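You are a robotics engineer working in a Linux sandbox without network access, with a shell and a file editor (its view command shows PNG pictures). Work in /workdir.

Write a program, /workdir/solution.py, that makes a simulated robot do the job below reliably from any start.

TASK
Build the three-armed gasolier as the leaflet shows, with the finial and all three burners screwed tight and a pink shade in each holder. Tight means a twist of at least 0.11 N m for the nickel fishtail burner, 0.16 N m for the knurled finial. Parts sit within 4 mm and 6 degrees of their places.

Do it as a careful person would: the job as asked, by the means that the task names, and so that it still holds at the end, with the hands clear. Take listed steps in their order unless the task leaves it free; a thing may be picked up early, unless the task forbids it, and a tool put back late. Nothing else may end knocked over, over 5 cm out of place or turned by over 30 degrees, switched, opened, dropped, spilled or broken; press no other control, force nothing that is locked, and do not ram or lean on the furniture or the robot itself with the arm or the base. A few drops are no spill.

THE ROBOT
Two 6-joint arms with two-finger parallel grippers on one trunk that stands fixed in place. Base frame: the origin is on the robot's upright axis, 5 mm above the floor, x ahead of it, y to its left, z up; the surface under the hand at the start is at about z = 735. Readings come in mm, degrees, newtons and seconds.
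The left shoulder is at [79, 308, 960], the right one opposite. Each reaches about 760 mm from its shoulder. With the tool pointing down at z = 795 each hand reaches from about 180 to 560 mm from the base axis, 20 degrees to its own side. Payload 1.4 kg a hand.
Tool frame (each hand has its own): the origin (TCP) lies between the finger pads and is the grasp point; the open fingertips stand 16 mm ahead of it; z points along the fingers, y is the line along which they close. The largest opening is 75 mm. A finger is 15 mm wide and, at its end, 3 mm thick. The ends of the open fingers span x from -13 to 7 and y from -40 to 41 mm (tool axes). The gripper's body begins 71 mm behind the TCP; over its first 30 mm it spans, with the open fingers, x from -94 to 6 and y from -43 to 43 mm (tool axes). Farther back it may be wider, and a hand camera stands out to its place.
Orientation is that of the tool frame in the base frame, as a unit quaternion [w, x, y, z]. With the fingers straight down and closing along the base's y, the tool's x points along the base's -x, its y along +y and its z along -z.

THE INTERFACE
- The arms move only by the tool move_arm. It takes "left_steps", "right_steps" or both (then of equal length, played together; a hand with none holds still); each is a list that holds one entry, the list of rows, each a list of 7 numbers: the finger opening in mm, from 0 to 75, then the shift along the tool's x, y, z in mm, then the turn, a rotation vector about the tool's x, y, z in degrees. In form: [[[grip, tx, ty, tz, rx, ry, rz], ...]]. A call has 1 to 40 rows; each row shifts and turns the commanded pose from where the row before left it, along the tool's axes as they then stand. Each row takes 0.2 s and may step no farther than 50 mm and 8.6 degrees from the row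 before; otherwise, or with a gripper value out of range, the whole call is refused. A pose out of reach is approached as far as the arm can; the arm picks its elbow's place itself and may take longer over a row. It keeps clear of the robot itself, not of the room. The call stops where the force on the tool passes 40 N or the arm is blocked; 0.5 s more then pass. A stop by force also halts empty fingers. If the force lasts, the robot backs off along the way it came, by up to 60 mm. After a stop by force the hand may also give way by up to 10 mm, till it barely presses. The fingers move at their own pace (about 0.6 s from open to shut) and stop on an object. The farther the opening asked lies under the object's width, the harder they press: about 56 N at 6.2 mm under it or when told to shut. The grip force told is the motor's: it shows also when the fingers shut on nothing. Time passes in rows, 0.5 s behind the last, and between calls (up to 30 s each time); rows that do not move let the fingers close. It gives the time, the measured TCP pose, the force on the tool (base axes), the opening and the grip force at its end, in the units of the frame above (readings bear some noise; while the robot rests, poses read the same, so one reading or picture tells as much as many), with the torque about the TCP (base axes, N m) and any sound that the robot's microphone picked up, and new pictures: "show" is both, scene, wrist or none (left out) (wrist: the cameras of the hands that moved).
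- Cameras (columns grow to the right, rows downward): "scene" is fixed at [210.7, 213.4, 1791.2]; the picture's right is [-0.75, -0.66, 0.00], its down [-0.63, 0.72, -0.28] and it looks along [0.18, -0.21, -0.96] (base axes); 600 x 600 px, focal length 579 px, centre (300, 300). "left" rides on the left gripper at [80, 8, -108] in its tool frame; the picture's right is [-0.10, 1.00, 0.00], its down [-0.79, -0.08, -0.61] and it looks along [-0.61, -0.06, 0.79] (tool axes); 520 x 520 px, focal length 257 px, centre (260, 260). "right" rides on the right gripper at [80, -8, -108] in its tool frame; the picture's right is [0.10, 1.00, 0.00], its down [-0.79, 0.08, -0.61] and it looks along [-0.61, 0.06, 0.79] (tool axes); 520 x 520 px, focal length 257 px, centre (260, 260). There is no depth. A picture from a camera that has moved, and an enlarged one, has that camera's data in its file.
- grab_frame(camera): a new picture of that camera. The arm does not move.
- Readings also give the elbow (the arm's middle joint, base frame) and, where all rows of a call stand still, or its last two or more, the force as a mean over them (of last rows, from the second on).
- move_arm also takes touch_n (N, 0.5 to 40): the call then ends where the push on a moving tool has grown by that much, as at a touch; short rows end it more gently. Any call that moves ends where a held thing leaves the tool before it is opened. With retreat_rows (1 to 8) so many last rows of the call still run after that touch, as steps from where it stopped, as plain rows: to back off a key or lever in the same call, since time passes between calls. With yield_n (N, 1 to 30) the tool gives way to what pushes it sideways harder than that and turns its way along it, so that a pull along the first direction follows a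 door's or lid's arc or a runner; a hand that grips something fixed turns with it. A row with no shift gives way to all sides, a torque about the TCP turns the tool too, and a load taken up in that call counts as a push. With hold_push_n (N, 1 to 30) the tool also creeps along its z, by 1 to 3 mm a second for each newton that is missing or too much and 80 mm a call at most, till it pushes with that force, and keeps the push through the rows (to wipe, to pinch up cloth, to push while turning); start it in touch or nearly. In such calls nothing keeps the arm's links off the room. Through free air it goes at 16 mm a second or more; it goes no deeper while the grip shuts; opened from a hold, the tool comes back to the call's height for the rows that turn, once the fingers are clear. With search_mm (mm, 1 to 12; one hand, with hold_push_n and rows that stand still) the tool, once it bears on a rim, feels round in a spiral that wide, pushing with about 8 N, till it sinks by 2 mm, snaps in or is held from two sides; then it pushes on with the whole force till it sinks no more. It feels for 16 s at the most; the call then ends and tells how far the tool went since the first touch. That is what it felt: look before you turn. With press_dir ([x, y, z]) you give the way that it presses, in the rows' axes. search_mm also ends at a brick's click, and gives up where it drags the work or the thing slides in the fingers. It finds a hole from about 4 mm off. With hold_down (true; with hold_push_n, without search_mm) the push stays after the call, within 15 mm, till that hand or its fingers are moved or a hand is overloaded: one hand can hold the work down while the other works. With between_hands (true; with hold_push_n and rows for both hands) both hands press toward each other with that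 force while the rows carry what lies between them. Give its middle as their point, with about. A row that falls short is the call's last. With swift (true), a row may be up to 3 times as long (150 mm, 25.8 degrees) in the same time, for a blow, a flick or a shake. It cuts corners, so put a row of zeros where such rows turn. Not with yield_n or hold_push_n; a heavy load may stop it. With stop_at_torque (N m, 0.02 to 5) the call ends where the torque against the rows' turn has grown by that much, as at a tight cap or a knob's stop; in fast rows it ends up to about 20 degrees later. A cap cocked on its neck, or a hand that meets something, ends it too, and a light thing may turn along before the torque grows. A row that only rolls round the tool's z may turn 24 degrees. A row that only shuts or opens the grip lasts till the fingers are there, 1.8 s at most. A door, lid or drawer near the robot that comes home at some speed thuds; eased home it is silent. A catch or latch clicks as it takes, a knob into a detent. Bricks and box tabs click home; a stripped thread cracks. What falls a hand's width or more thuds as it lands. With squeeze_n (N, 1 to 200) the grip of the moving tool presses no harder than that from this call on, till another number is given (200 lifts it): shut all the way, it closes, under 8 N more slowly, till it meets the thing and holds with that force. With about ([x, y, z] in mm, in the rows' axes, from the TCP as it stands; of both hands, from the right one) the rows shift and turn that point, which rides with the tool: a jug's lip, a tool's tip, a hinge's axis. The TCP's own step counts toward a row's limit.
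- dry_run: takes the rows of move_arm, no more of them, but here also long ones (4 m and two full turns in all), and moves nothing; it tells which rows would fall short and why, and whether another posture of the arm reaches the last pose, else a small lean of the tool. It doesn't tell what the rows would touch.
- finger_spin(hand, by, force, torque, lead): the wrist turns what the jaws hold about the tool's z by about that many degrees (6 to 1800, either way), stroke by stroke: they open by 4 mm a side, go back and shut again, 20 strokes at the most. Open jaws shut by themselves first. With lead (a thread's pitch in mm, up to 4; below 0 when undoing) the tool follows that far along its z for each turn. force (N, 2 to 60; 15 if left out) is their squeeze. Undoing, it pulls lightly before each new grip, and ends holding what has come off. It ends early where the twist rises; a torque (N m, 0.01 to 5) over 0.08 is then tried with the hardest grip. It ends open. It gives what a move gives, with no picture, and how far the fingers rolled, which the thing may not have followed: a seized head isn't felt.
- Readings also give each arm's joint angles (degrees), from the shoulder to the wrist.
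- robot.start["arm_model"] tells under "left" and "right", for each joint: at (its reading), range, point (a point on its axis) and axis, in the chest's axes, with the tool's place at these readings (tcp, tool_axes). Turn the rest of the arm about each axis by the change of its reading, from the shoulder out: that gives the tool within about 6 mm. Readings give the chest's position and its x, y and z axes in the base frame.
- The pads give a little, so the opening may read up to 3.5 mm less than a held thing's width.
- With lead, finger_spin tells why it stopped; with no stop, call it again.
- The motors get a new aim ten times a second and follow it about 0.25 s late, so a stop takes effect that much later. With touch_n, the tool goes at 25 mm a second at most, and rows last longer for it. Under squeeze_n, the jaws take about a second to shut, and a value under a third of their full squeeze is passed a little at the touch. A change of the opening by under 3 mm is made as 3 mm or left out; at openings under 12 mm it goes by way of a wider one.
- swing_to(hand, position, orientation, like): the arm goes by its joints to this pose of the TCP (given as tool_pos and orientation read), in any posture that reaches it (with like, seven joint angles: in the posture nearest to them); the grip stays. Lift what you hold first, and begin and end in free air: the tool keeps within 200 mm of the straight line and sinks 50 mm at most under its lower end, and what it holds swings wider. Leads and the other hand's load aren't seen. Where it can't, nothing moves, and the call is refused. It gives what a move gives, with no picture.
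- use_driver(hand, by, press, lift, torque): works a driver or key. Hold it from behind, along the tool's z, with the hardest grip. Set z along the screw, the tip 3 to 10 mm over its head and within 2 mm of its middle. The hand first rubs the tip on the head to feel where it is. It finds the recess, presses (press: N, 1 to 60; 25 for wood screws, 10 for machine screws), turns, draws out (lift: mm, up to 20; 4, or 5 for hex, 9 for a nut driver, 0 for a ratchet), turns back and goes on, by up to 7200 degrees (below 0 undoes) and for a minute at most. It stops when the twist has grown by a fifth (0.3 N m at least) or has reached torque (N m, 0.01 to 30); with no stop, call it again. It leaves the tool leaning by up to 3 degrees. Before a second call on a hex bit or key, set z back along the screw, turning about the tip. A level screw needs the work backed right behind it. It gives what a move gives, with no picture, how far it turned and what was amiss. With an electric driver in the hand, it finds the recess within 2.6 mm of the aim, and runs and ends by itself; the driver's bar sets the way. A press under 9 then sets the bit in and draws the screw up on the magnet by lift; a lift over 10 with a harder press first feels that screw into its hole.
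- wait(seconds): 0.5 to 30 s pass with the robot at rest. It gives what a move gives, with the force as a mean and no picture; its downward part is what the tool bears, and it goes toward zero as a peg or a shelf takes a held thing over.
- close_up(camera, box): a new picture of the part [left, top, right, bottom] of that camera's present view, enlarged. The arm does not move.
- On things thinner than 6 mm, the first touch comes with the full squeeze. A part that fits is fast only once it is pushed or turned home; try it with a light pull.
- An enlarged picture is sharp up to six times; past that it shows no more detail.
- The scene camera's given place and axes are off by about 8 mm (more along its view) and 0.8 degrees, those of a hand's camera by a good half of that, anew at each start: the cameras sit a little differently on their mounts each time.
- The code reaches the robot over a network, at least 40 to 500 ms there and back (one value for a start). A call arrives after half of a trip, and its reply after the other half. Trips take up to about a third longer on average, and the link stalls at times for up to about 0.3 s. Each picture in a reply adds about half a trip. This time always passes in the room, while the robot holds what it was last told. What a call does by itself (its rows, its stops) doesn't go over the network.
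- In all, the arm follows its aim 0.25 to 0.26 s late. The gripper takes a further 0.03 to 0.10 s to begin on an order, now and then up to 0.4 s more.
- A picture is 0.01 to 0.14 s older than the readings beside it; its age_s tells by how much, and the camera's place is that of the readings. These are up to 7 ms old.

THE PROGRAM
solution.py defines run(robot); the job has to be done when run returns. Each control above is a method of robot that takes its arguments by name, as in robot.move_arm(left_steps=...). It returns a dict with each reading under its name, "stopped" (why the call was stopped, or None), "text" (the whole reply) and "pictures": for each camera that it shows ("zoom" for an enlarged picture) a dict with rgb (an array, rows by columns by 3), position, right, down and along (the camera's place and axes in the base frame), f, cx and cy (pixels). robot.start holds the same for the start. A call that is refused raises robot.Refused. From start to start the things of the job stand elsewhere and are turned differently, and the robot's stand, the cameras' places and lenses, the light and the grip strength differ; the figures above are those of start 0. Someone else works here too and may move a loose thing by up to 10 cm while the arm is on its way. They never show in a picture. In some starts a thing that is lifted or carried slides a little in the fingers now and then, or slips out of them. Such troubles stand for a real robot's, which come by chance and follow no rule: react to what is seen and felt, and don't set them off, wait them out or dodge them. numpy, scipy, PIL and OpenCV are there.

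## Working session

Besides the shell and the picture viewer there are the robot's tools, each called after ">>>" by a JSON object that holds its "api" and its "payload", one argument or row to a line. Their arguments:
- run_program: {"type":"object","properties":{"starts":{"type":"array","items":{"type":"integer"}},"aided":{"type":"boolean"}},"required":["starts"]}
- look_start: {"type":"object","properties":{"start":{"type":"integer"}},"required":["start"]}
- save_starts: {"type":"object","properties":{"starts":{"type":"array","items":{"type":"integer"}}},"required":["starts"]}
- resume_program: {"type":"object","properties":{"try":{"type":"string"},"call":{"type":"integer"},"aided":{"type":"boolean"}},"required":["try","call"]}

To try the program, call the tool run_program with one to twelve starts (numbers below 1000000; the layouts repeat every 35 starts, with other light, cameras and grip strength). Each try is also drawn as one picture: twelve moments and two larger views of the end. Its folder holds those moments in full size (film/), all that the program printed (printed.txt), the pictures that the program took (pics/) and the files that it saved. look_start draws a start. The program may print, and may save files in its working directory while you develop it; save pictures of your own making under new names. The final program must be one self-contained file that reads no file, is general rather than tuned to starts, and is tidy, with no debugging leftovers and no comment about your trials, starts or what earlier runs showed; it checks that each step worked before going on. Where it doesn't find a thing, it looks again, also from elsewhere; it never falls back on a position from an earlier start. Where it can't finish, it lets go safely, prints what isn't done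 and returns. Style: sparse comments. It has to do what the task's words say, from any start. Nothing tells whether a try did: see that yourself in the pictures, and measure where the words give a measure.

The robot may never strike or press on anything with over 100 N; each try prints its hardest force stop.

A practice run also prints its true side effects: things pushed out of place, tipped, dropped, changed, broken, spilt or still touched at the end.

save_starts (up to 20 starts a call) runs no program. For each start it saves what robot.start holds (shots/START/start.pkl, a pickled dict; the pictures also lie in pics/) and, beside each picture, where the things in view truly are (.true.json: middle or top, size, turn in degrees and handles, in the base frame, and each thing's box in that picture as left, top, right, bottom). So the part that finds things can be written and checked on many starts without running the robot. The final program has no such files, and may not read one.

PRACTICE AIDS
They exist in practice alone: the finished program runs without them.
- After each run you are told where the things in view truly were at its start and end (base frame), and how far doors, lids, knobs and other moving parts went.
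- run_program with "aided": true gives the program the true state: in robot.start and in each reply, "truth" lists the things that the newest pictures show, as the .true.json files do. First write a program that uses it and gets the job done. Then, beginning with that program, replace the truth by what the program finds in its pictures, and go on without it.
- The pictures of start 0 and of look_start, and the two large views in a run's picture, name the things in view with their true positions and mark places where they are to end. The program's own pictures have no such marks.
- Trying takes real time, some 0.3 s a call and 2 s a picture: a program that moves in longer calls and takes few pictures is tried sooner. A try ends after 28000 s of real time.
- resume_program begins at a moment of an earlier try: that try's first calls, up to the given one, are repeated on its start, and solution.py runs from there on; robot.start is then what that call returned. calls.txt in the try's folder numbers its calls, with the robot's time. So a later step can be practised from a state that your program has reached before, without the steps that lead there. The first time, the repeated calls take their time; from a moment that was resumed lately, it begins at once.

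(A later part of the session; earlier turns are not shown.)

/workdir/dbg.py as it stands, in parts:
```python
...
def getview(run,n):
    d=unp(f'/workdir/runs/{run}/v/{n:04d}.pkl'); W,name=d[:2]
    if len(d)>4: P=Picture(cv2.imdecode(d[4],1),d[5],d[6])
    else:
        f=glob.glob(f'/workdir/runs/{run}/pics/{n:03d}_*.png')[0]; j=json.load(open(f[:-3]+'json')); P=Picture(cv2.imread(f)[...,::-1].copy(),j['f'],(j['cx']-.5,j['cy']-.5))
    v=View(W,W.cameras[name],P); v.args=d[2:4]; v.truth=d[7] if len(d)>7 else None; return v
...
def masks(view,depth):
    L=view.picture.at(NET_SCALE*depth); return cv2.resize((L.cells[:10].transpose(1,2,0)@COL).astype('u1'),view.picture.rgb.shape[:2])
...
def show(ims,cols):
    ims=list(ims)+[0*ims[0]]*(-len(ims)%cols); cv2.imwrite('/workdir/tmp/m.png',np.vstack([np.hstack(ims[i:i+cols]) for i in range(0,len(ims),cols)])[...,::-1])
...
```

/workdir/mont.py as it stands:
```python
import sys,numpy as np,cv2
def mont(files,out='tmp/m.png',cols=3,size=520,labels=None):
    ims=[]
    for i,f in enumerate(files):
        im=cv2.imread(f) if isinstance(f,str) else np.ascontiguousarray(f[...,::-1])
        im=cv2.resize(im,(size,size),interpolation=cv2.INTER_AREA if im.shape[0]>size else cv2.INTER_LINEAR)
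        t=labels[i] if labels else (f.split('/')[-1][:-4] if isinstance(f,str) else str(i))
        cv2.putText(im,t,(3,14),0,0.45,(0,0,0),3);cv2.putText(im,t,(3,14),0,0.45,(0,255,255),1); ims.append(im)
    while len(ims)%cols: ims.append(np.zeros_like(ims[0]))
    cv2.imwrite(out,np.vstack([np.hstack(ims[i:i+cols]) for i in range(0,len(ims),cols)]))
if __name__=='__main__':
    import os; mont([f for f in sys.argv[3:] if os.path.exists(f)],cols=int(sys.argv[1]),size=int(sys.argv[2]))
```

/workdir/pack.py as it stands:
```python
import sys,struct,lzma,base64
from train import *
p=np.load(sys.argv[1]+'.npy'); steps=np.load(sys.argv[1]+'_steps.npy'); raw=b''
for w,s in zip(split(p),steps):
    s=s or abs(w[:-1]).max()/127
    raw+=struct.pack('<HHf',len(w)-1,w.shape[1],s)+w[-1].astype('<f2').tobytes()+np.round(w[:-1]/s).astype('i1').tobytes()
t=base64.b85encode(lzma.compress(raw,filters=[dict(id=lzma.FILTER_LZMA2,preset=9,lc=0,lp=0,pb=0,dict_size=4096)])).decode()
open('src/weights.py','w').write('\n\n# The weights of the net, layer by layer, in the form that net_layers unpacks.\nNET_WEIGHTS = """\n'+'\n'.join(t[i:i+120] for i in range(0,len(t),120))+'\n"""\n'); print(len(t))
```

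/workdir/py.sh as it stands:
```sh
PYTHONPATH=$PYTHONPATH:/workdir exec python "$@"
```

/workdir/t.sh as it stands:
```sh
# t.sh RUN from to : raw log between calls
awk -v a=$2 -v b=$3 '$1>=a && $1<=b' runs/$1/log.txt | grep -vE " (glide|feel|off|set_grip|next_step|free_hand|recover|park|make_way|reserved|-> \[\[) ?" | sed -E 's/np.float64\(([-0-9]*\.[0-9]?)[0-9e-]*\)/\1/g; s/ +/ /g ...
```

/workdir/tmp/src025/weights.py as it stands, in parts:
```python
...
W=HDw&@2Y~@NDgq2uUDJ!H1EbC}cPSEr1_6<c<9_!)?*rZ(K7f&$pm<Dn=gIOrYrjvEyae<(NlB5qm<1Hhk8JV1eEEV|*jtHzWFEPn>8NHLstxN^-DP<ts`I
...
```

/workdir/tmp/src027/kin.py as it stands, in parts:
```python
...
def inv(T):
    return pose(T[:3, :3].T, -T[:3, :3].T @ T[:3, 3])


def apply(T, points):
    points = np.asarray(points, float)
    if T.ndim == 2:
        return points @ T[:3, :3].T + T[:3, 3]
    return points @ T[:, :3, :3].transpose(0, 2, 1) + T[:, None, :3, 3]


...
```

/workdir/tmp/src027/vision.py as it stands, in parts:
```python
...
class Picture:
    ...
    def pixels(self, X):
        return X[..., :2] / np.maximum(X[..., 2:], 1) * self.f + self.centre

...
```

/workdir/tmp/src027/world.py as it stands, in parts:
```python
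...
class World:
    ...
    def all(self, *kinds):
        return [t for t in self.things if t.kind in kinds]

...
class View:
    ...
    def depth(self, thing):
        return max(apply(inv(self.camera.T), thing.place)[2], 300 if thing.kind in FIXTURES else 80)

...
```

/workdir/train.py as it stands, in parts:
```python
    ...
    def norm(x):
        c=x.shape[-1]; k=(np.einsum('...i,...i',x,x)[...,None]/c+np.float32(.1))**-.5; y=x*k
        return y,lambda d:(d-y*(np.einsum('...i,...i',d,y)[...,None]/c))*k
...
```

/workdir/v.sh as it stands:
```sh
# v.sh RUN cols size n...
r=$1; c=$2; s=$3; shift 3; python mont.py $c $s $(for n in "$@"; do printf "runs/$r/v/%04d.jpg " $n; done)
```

```bash
cd /workdir && sh t.sh 027_start200 736 800 150 | grep -v "reach_for\|travel\|check_on\|-> " | head -70; for r in runs/027_*; do grep -E " (home|SEATED burner|insert) " $r/log.txt | grep -A2 "insert.*burner" | grep -E "home|SEATED" | sed -E 's/ +/ /g' | cut -d' ' -f3- | cut -c1-75 | paste - - ; done
```

```text
736  right x6.1 0.4s sha bur(3)
736  TROUBLE the burner has moved
736  move burner[366 -3 772] (left g(-30,20,0.0) [510.2 295.8 855.9]/1 True 6.61) burner[510 296 856]
736  pick burner[366 -3 772] left g(-30,20,0.0) (0.75 [361.8 -7.4 783.6]/20 39.70 [0 0 1])
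736  take left burner[366 -3 772] g(-30,20,0.0) (0.75 [361.8 -7.4 783.6]/20 39.70 [0 0 1])
738  left x1.0 0.7s sta hol sha sha bur arm arm bur(2) hol
739  left x2.6 0.3s bur
740  right x6.1 0.2s sha bur
743  left x2.3 0.4s bur
745  left x2.3 0.7s bur sha+new
747  left x2.3 0.5s sha+new
748  rise left way=[0 0 1]
750  left x2.3 0.3s sta sha bur-
751  right x6.1 0.4s sha sha bur-
752  scene x8.5 0.5s hol sha bur sha sha
752  insert left burner[363 -2 807] burner[510 296 856]
752  carry left burner[363 -2 807] [510.2 295.8 855.9]/1 34.85 burner[510 296 856]
754  left x1.3 0.4s sta fin hol cov bur bur(2) hol
755  left x2.5 0.3s sta fin hol cov bur(2)
756  scene x7.1 0.4s sta arm fin hol cov bur arm hol
758  left x2.4 0.3s sta fin hol cov bur
759  scene x7.9 0.4s sta arm fin hol cov bur hol
759  miss [0.8 3.5 1.2] [0.5 0.5 1.5 1.5 1.4 1.6]
759  settle left [506.8 286.5 898.1]/32
764  peck [ 1.9 -7.5 0.9] [0.4, 0.3, 3.0]
765  home [ 1.4 -0.2 0.7] [-1.0, 1.2, -1.3]
765  let_go left burner[509 295 875] 27.70 arm[471 286 839]
766  rise left
767  verify burner[510 296 856]
768  left x2.9 0.4s sta fin hol(2) cov bur(2)
769  scene x8.5 0.3s sta arm fin hol cov bur hol
769  face left [508.6 294.7 875.6] 220
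771  left x2.3 0.2s sta hol bur
772  right x6.1 0.5s sta arm fin hol hol bur cov arm bur(2) gone:shade
773  scene x8.5 0.3s sta arm fin hol cov bur hol gone:shade
773  face right [508.4 294.9 873.9] 220
773  TROUBLE no place to look from
773  SEATED burner [ 3 -0.2 0.5] True <510 293 879 y136 t52>
773  lose burner[508 295 874]
773  take_stock
774  scene x2.6 0.7s sta arm fin hol hol bur cov bur arm arm hol gone:burner
775  scene x3.4 0.3s sta arm fin hol cov
776  scene x3.5 0.5s sta fin hol sha bur sha sha cov bur arm arm hol
777  scene x5.1 0.5s sta arm fin hol sha hol bur cov bur arm arm hol
778  left x1.4 0.3s sta hol sha hol
779  left x2.4 0.1s
780  left x1.8 0.4s hol sha sha
781  right x1.9 0.2s sha sha
782  right x2.9 0.1s
783  right x2.1 0.5s sta arm hol sha hol bur sha cov arm
784  right x2.5 0.3s sta sha sha
785  right x2.4 1.0s sta arm fin hol sha bur cov bur arm arm bur+new
786  right x6.1 0.7s arm fin hol hol bur cov bur(27)
786  face left [678.9 575.5 760.1] 270 height=170
788  left x1.8 0.2s gone:burner
789  left x1.3 0.3s sta
790  left x1.3 0.2s
790  face left [388.7 14.6 755.9] 270 height=170
792  left x1.4 0.3s sha sha
793  left x1.0 0.2s sha sha
794  left x2.2 0.1s
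794  face left [398.9 516.7 763.8] 270 height=170
796  left x1.4 0.3s sta cov arm hol
797  left x1.2 0.4s sta arm cov arm hol
798  left x1.1 0.4s sta arm cov arm hol
798  face left [317.3 635.6 763.8] 270 height=170
800  left x1.6 0.1s
1584 home [1. 3.4 0.2] [-0.7, -0.7, -0.3]	1589 SEATED burner [0.2 4.1 0.5] True <331 322 879 y131 t0>
1839 home [1.6 2.6 0.7] [0.1, -0.2, 0.9]	1843 SEATED burner [0.4 4. 0.1] True <316 139 878 y-87 t1>
2189 home [1.9 3. 1. ] [-0.5, -0.7, 0.7]	2193 SEATED burner [0.3 4.2 1.1] True <480 213 880 y-145 t0>
1437 home [1.5 3.3 0.4] [-3.9, -1.1, -1.8]	1441 SEATED burner [0.3 4.2 0.6] True <510 -81 868 y-98 t0>
1704 home [1.3 3. 0.3] [-1.6, 0.7, 2.3]	1708 SEATED burner [0.5 3.8 1. ] True <440 88 867 y130 t1>
home [0.6 3.1 0.6] [0.0, 3.0, 0.6]	SEATED burner [0.1 4.1 1.6] True <329 -58 867 y143 t1>
1076 home [0.9 2.5 0.4] [-1.0, 0.2, 0.7]	1080 SEATED burner [0.4 3.6 0.2] True <360 268 881 y-109 t1>
1338 home [0.9 3.5 0.3] [0.4, 0.0, 1.3]	1342 SEATED burner [0.1 4. 0.3] True <330 87 881 y-115 t1>
1565 home [0.3 3.3 0.2] [2.2, 0.9, -0.3]	1570 SEATED burner [0.2 4. 0.4] True <501 152 882 y-91 t0>
1191 home [1.2 3.7 0.5] [-3.2, -0.8, 0.9]	1196 SEATED burner [0.1 4. 0.4] True <287 71 867 y-65 t1>
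1456 home [0.2 6.1 0.3] [0.9, 1.1, 0.8]	1461 SEATED burner [1.6 6.2 2.9] True <387 -68 862 y-8 t54>
1248 home [0.8 3.7 0. ] [-2.1, -1.7, 1.0]	1252 SEATED burner [0.2 4. 0.9] True <475 165 882 y-130 t1>
1479 home [0.9 3.1 0.1] [-4.7, -6.9, -2.7]	1483 SEATED burner [1.1 4.1 0.8] True <292 149 883 y-98 t0>
1757 home [1.5 2.5 0.6] [0.5, 2.0, 0.6]	1761 SEATED burner [0.9 3.9 1.2] True <395 -1 882 y124 t1>
993 home [0.6 3.6 0.5] [0.8, 0.4, 1.6]	997 SEATED burner [0.2 3.8 0.1] True <337 344 881 y105 t0>
1223 home [0.9 2.8 0.3] [2.1, -0.7, -0.4]	1227 SEATED burner [0.3 4. 1. ] True <377 165 881 y-124 t1>
1545 home [ 1.4 -0.2 0.7] [-1.0, 1.2, -1.3]	1552 SEATED burner [ 3. -0.2 0.5] True <510 293 879 y136 t52>
1256 home [0.9 3.3 0.2] [5.0, 0.0, 1.2]	1261 SEATED burner [0.2 4. 1. ] True <508 298 880 y-31 t0>
1523 home [1.5 3. 0.5] [0.6, 0.6, 1.6]	1528 SEATED burner [0.4 3.9 0.3] True <326 282 880 y103 t1>
1863 home [1.1 3.7 0.5] [0.1, -0.9, 0.3]	1867 SEATED burner [0.2 4.2 1.1] True <431 132 880 y-171 t0>
1246 home [0.7 2.6 0.2] [2.5, 2.2, -1.0]	1251 SEATED burner [0.1 3.9 0.3] True <462 111 868 y-93 t1>
1525 home [0.8 3.9 0.4] [-0.4, -0.9, 1.7]	1529 SEATED burner [0.2 4. 0.9] True <319 -4 869 y-87 t0>
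1875 home [1. 3.3 0.4] [1.1, 0.2, -0.9]	1880 SEATED burner [1.2 4. 0.7] True <488 -70 869 y171 t1>
```

```bash
cd /workdir && sh t.sh 027_start200 705 736 150 | grep -v "reach_for\|travel\|check_on\|-> " | tail -22; sh v.sh 027_start200 5 380 730 735 736 739 740 743 745 747 750 751 752 755 758 759 768
```

```text
719  right x2.2 0.3s sta bur
720  scene x8.5 0.4s arm fin hol bur cov bur arm bur hol
720  set_down right burner[ 607 -125 785] [358 -3.3 752.8]/0
720  carry right burner[ 607 -125 785] [358 -3.3 752.8]/0
722  right x1.2 0.3s sha sha bur
723  right x2.2 0.1s bur
724  scene x8.5 0.2s hol sha bur sha sha bur
727  let_go right burner[361 -4 773] 39.70
728  rise right
730  right x1.0 0.4s sta sha sha bur(7)
731  right x2.9 0.2s bur
731  move burner[363 -8 768] (left g(0,20,0.0) [510.1 296.4 855.9]/1 True 5.15) burner[510 296 856]
731  pick burner[363 -8 768] left g(0,20,0.0) (0.60 [362.6 -6.6 780.7]/4 39.70 [0 0 1])
731  take left burner[363 -8 768] g(0,20,0.0) (0.60 [362.6 -6.6 780.7]/4 39.70 [0 0 1])
731  face right [407.7 269.9 861.3] 645.06 <function Rig.park.<locals>.cost at 0x7f14e59005e0> 170
734  left x1.0 0.7s sta arm hol sha hol sha bur(5)
735  left x2.9 0.2s bur
736  right x6.1 0.4s sha bur(3)
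736  TROUBLE the burner has moved
736  move burner[366 -3 772] (left g(-30,20,0.0) [510.2 295.8 855.9]/1 True 6.61) burner[510 296 856]
736  pick burner[366 -3 772] left g(-30,20,0.0) (0.75 [361.8 -7.4 783.6]/20 39.70 [0 0 1])
736  take left burner[366 -3 772] g(-30,20,0.0) (0.75 [361.8 -7.4 783.6]/20 39.70 [0 0 1])
```

View /workdir/tmp/m.png

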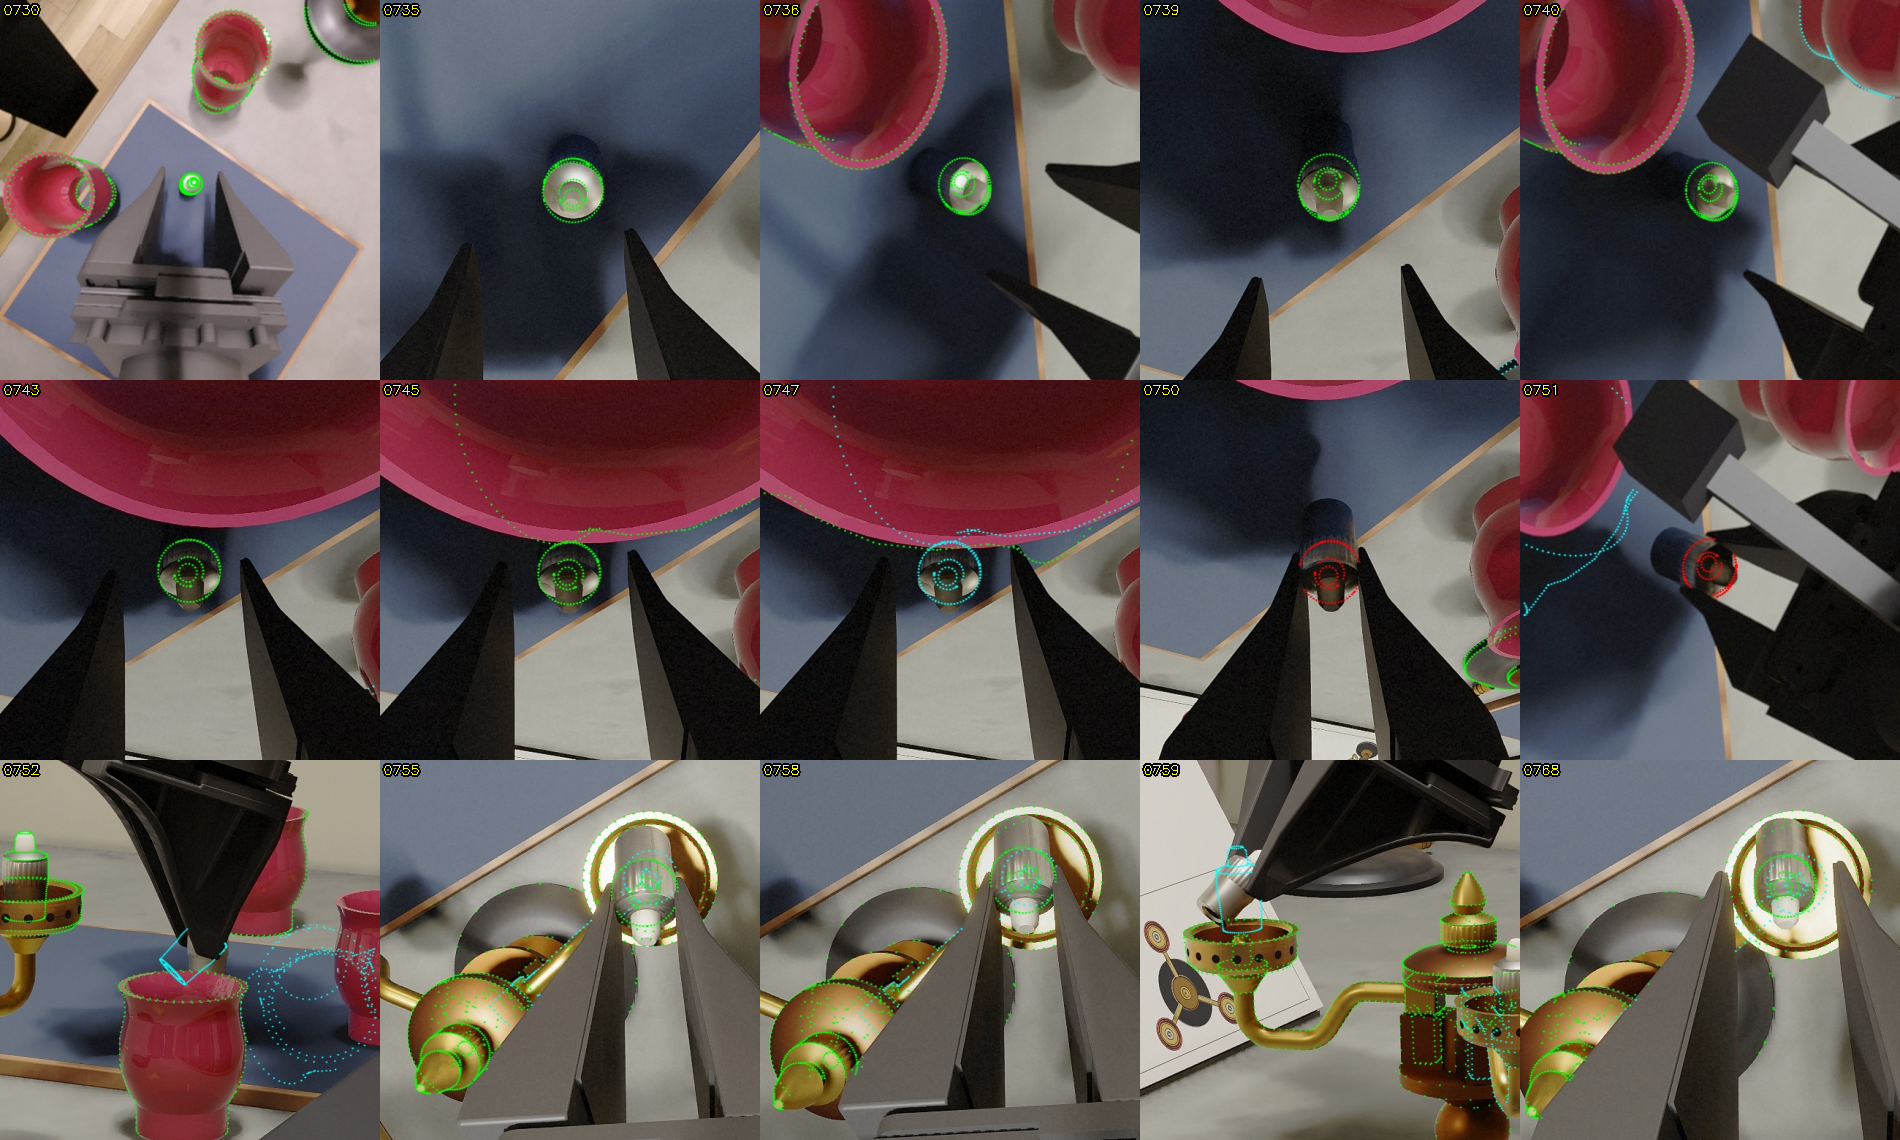

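```bash
cd /workdir
cat label2.py; cat src/vision.py; while pgrep -f train.py >/dev/null; do sleep 5; done; tail -2 tmp/train_b.txt
```

```text
"""labels the views of aided runs: label2.py RUN.. -> data/rRUN.pkl"""
from dbg import *
import lay
src=open('label.py').read(); exec(src[src.index('def balls_hit'):src.index("if __name__=='__main__'")]); src=open('addcoord.py').read(); exec(src[src.index('def coords'):src.index("if __name__")])
tilt=lambda T:np.degrees(np.arccos(np.clip(T[2,2],-1,1)))
def match(W,truth):
    out=[]; free=W.all(*COUNT); pairs=[]
    for u in truth:
        k=lay.kind_of(u)
        if k in COUNT:
            t=min((t for t in free if t.kind==k),key=lambda t:np.linalg.norm(t.place-u['centre']),default=None); pairs.append((k,u,t))
    d=[t.place-u['centre'] for k,u,t in pairs if t and k!='stand']; off=np.median(d+[np.zeros(3)],0) if d else 0
    return [(k,u,t if t and np.linalg.norm(t.place-u['centre']-off)<(22 if k=='stand' else 10) and abs(tilt(t.T)-u['tilt'])<12 else None,off) for k,u,t in pairs]
for run in sys.argv[1:]:
    ns=sorted(int(os.path.basename(f)[:4]) for f in glob.glob(f'runs/{run}/v/*.pkl')); known={}; key=lambda k,u:(k,*np.round(u['centre']),u['tilt']); out=[]; last={}; stats=np.zeros(4)
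    for n,m in zip(ns,ns[1:]):
        W=unp(f'runs/{run}/v/{m:04d}.pkl')[0]
        for k,u,t,_ in match(W,unp(f'runs/{run}/v/{n:04d}.pkl')[7]):
            if t and t.seen==W.looks and t.belief>1.3: known.setdefault(key(k,u),[]).append((n,t.T))
    for n in ns:
        v=getview(run,n); W=v.world; name=next(a for a,c in W.cameras.items() if c is v.camera)
        if not v.truth or n<1: continue
        sig=np.r_[v.camera.place,100*v.camera.T[:3,:3].ravel(),np.ravel([h.place for h in W.hands.values()]),v.picture.centre/v.picture.f*100,np.log(v.picture.f)*30]
        if any(np.abs(sig-s).max()<9 for s in last.setdefault(name,[])[-8:]): continue
        last[name].append(sig); v.study(); things=[(t.kind,t.T,True) for t in W.all(*FIXTURES)]; boost=[1]*3
        for k,u,t,off in match(W,v.truth):
            others=[o for o in W.things if o is not t and np.linalg.norm(o.place-u['centre']-off)>(0 if t else 20)]; K=known.get(key(k,u)); T=None
            if t and t.seen==W.looks: T=t.T
            elif t or K:
                c=Thing(k,t.T if t else min(K,key=lambda a:abs(a[0]-n))[1]); C=W.covariance(t,v.camera) if t else np.diag([9,9,9,4,4,4.]); f=v.fit(c,C+np.diag([.5,.5,.5,1,1,0]),others)
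                if f and f.edges>.33: T=f.T
                elif t and K and np.trace(C[:3,:3])<3: T=t.T
            if T is None: things.append((k,pose(None,u['centre']+off-SHAPES[k].middle),False)); boost.append(0); stats[2]+=1
            else:
                shown,share=v.share(Thing(k,T),others); things.append((k,T,True)); hard=shown>.25 and share<.55
                boost.append((1+2*hard)*(2 if t and isinstance(t.parent,Hand) else 1)); stats[:2]+=1,hard
        st=W.one('nipple')
        hands={a:(h.T,h.width,*h.balls()) for a,h in W.hands.items()}
        L=label(v.picture.rgb,v.picture.f,v.picture.centre,v.camera.T,things+([('nipple',st.T,False)] if st else []),hands,name); L['boost']=np.array(boost+[0],float)
        if st: L['kinds']=L['kinds'][:-1]; L['M']=L['M'][:-1]; L['area']=L['area'][:-1]
        coords(L); L['n']=n; out.append(L)
    pickle.dump(out,open(f'data/r{run}.pkl','wb')); print(run,len(ns),len(out),stats,flush=True)


# ---- Pictures. A small convolutional net tells which pixels show which part; edges then give its pose.

CLASSES = ('none', 'stand', 'arm', 'holder', 'cover', 'burner', 'finial', 'shade', 'board', 'leaflet')
NET_SCALE = 1.3  # pixels to the mm at which the net sees best


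@lru_cache(None)
def net_layers():
    raw, layers = lzma.decompress(base64.b85decode(''.join(NET_WEIGHTS.split()))), []
    while raw:
        rows, columns, step = struct.unpack_from('<HHf', raw)
        bias = np.frombuffer(raw, '<f2', columns, 8).astype('f4')
        weights = np.frombuffer(raw, 'i1', rows * columns, 8 + 2 * columns).reshape(rows, columns)
        layers.append((weights.astype('f4') * step, bias))
        raw = raw[8 + (rows + 2) * columns:]
    return layers


def run_net(rgb):
    """For every 4 x 4 pixels: the share of each class, then how far up and how far out on its part it lies."""
    layers = iter(net_layers())

    def convolve(x):
        weights, bias = next(layers)
        x = sliding_window_view(np.pad(x, ((1, 1), (1, 1), (0, 0))), (3, 3, x.shape[2]))
        return np.maximum(x.reshape(-1, len(weights)) @ weights + bias, 0).reshape(*x.shape[:2], -1)

    def quarters(x):
        return [x[i::2, j::2] for i in (0, 1) for j in (0, 1)]

    def normed(x):
        return x / np.sqrt((x * x).mean(-1, keepdims=True) + 0.1)

    size, levels = len(rgb), []
    x = (cv2.log(np.pad(rgb, ((0, -size % 32), (0, -size % 32), (0, 0))).astype('f4') + 20) - 4.5) * 1.7
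    x = convolve(np.dstack(quarters(x)))
    for depth in (2, 2, 2, 1):
        x = normed(np.max(quarters(x), 0))
        for _ in range(depth):
            x = convolve(x)
        levels.append(x)
    for level in levels[2::-1]:
        x = convolve(normed(level + cv2.resize(x, None, fx=2, fy=2)))
    weights, bias = next(layers)
    x = x[:size // 4, :size // 4] @ weights + bias
    return np.dstack([softmax(x[..., :-2], -1), x[..., -2:]])


def part_coordinates(kind, x):
    shape = SHAPES[kind]
    width = SHAPES['nipple' if kind == 'stand' else kind].high[0]
    out = (x[..., 0] - shape.low[0]) / (width - shape.low[0]) if kind == 'arm' else np.hypot(*x.T[:2]).T / width
    return 2 * np.stack([x[..., 2] / shape.high[2], out], -1) - 1


def turning(a, b):
    """The least rotation that takes direction a to direction b."""
    axis = np.cross(a, b) + [1e-9, 0, 0]
    return rot(unit(axis * 1e6) * np.degrees(np.arctan2(np.linalg.norm(axis), np.dot(a, b))))


def sample(image, pixels):
    pixels = pixels.astype('f4')
    return cv2.remap(image, pixels[..., 0], pixels[..., 1], cv2.INTER_LINEAR, borderMode=cv2.BORDER_REPLICATE)


class Picture:
    def __init__(self, rgb, f, centre):
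        self.rgb, self.f, self.centre, self.size = rgb, f, np.asarray(centre, float), len(rgb)
        self.levels, self.blurs = {}, {}

    def pixels(self, X):
        return X[..., :2] / np.maximum(X[..., 2:], 1) * self.f + self.centre

    def shows(self, X):
        return (X[..., 2] > 20) & (np.abs(self.pixels(X) - self.size / 2).max(-1) < self.size * 0.49)

    def rays(self, pixels):
        return unit(np.insert(pixels - self.centre, 2, self.f, -1))

    def at(self, f):
        """This picture, resized to about that focal length."""
        size = int(self.size * 1.5 ** np.clip(np.round(np.log(f / self.f) / np.log(1.5)), -5, 1))
        if size != self.size and size not in self.levels:
            k = size / self.size
            rgb = cv2.resize(self.rgb, (size, size), interpolation=cv2.INTER_AREA if k < 1 else cv2.INTER_LINEAR)
            self.levels[size] = Picture(rgb, self.f * k, (self.centre + 0.5) * k - 0.5)
        return self.levels.get(size, self)

    @cached_property
    def cells(self):
        return np.ascontiguousarray(run_net(self.rgb).transpose(2, 0, 1))

    def mask(self, kind):
        return self.cells[CLASSES.index(kind.replace('rack', 'board'))]

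    def read(self, cells, X):
        return sample(cells, (self.pixels(X.reshape(len(X), -1, 3)) - 1.5) / 4).reshape(X.shape[:-1])

    @cached_property
    def logs(self):
        return cv2.log(cv2.GaussianBlur(self.rgb.astype('f4'), (0, 0), 0.9) + 30)

    @cached_property
    def grain(self):
        """The direction of the edge at each pixel, as the cosine and sine of twice its angle."""
        gx, gy = cv2.Sobel(self.logs, -1, 1, 0), cv2.Sobel(self.logs, -1, 0, 1)
        xx, yy, xy = (cv2.transform(a, np.ones((1, 3))) for a in (gx * gx, gy * gy, gx * gy))
        return np.dstack([xx - yy, 2 * xy]) / (xx + yy + 0.15)[..., None]

    def agreement(self, pixels, normals, blur):
        if blur not in self.blurs:
            self.blurs[blur] = cv2.GaussianBlur(self.grain, (0, 0), blur)
        g, (x, y) = sample(self.blurs[blur], pixels), normals.T
        return g[..., 0] * (x * x - y * y) + g[..., 1] * 2 * x * y

    def project_edges(self, M, edges):
        """Pixels and outward normals of a thing's edges, and how a shift in its own frame moves them."""
        X, R = apply(M, edges[:, :3]), M[:3, :3]
        u = self.pixels(X)
        n = unit(self.pixels(X + 0.01 * edges[:, 3:6] @ R.T) - u)[:, ::-1] * [1, -1]
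        n[((self.pixels(X + 0.01 * edges[:, 6:9] @ R.T) - u) * n).sum(1) < 0] *= -1
        return u, n, np.column_stack([n, -(n * X[:, :2]).sum(1) / X[:, 2]]) * (self.f / X[:, 2:]) @ R

    def nearest_edges(self, u, n, reach):
        """How far along each normal the likeliest edge lies, and how surely."""
        d = np.arange(-int(1.5 * reach) - 4, int(1.5 * reach) + 5)
        line = sum(sample(self.logs, (u + a * n[:, ::-1] * [1, -1])[:, None] + d[:, None] * n[:, None])
                   for a in (-2, 0, 2))
        slope = np.linalg.norm(line[:, 2:] - line[:, :-2], axis=2) / 3
        a, b, c = slope[:, :-2], slope[:, 1:-1], slope[:, 2:]
        peak = (b > a) & (b >= c) & (b > 0.03) & (b > 0.4 * cv2.dilate(slope, np.ones((1, 7)))[:, 1:-1])
        offset = d[2:-2] + np.where(peak, 0.5 * (a - c) / np.minimum(a - 2 * b + c, -1e-9), 0)
        weight = peak * b / (b + 0.1) * np.exp(-1.1 * (offset / reach) ** 2)
        return offset[np.arange(len(u)), weight.argmax(1)], weight.max(1) ** 2 / (weight.sum(1) + 0.1)

    def mask_edges(self, kind, u, n, reach):
        """How far along each normal the mask of that kind ends, and how surely."""
        d = np.linspace(-reach, reach, 60)
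        inside = np.cumsum(sample(self.mask(kind), (u[:, None] + d[:, None] * n[:, None] - 1.5) / 4) - 0.5, 1)
        most = inside.max(1)
        return d[inside.argmax(1)] + reach / 60, np.clip(np.minimum(most, most - inside[:, -1]) / 2, 0, 1)
34000 7304 [13.648  0.377  0.554  0.44   0.367  0.482  0.452  0.468] [9.624 0.35  0.526 0.414 0.369 0.486 0.497 0.496]
36000 7560 [13.606  0.375  0.549  0.44   0.362  0.482  0.451  0.469] [9.336 0.343 0.525 0.411 0.373 0.492 0.496 0.496]
```

```bash
cd /workdir && cp src/weights.py tmp/weights_b8000.py && python pack.py nets/b && du -sh data && ls -la data | awk '{print $5,$9}' | tr '\n' ' ' && cat > tmp/a.py <<'E'
from dbg import *
ims=[]
for run,n in [('027_start200',k) for k in (731,735,736,739,750,755)]+[('027_start190',577),('027_start190',616)]:
    v=getview(run,n); W=v.world; t=min(W.all('burner'),key=lambda t:np.linalg.norm(v.picture.pixels(apply(inv(v.camera.T),t.place))-260))
    ims+= [cv2.resize(x,(240,240)) for x in ((255*(v.picture.rgb/255)**.7).astype('u1'),masks(v,v.depth(t)))]
show(ims[0::2]+ims[1::2],8)
E
sh py.sh tmp/a.py; df -h /workdir | tail -1
```

```text
148555
663M	data
  4096 . 4096 .. 15370057 c106.pkl 17935357 c107.pkl 14595727 c109.pkl 18520651 c111.pkl 14275506 c112.pkl 14424176 c113.pkl 15335428 c114.pkl 17145796 c116.pkl 15300364 c117.pkl 15043449 c118.pkl 16120197 c125.pkl 15286218 c136.pkl 18059973 c35.pkl 17104831 c38.pkl 18080672 c40.pkl 21010850 c45.pkl 53159463 r024_start0.pkl 11782906 r024_start4.pkl 75257245 r025_start141.pkl 55903097 r025_start144.pkl 37735254 r025_start146.pkl 43460970 r025_start152.pkl 40416802 r025_start156.pkl 34725081 r025_start159.pkl 32697439 r025_start166.pkl 45403941 r025_start173.pkl /dev/vda        252G   12G   70G  15% /
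```

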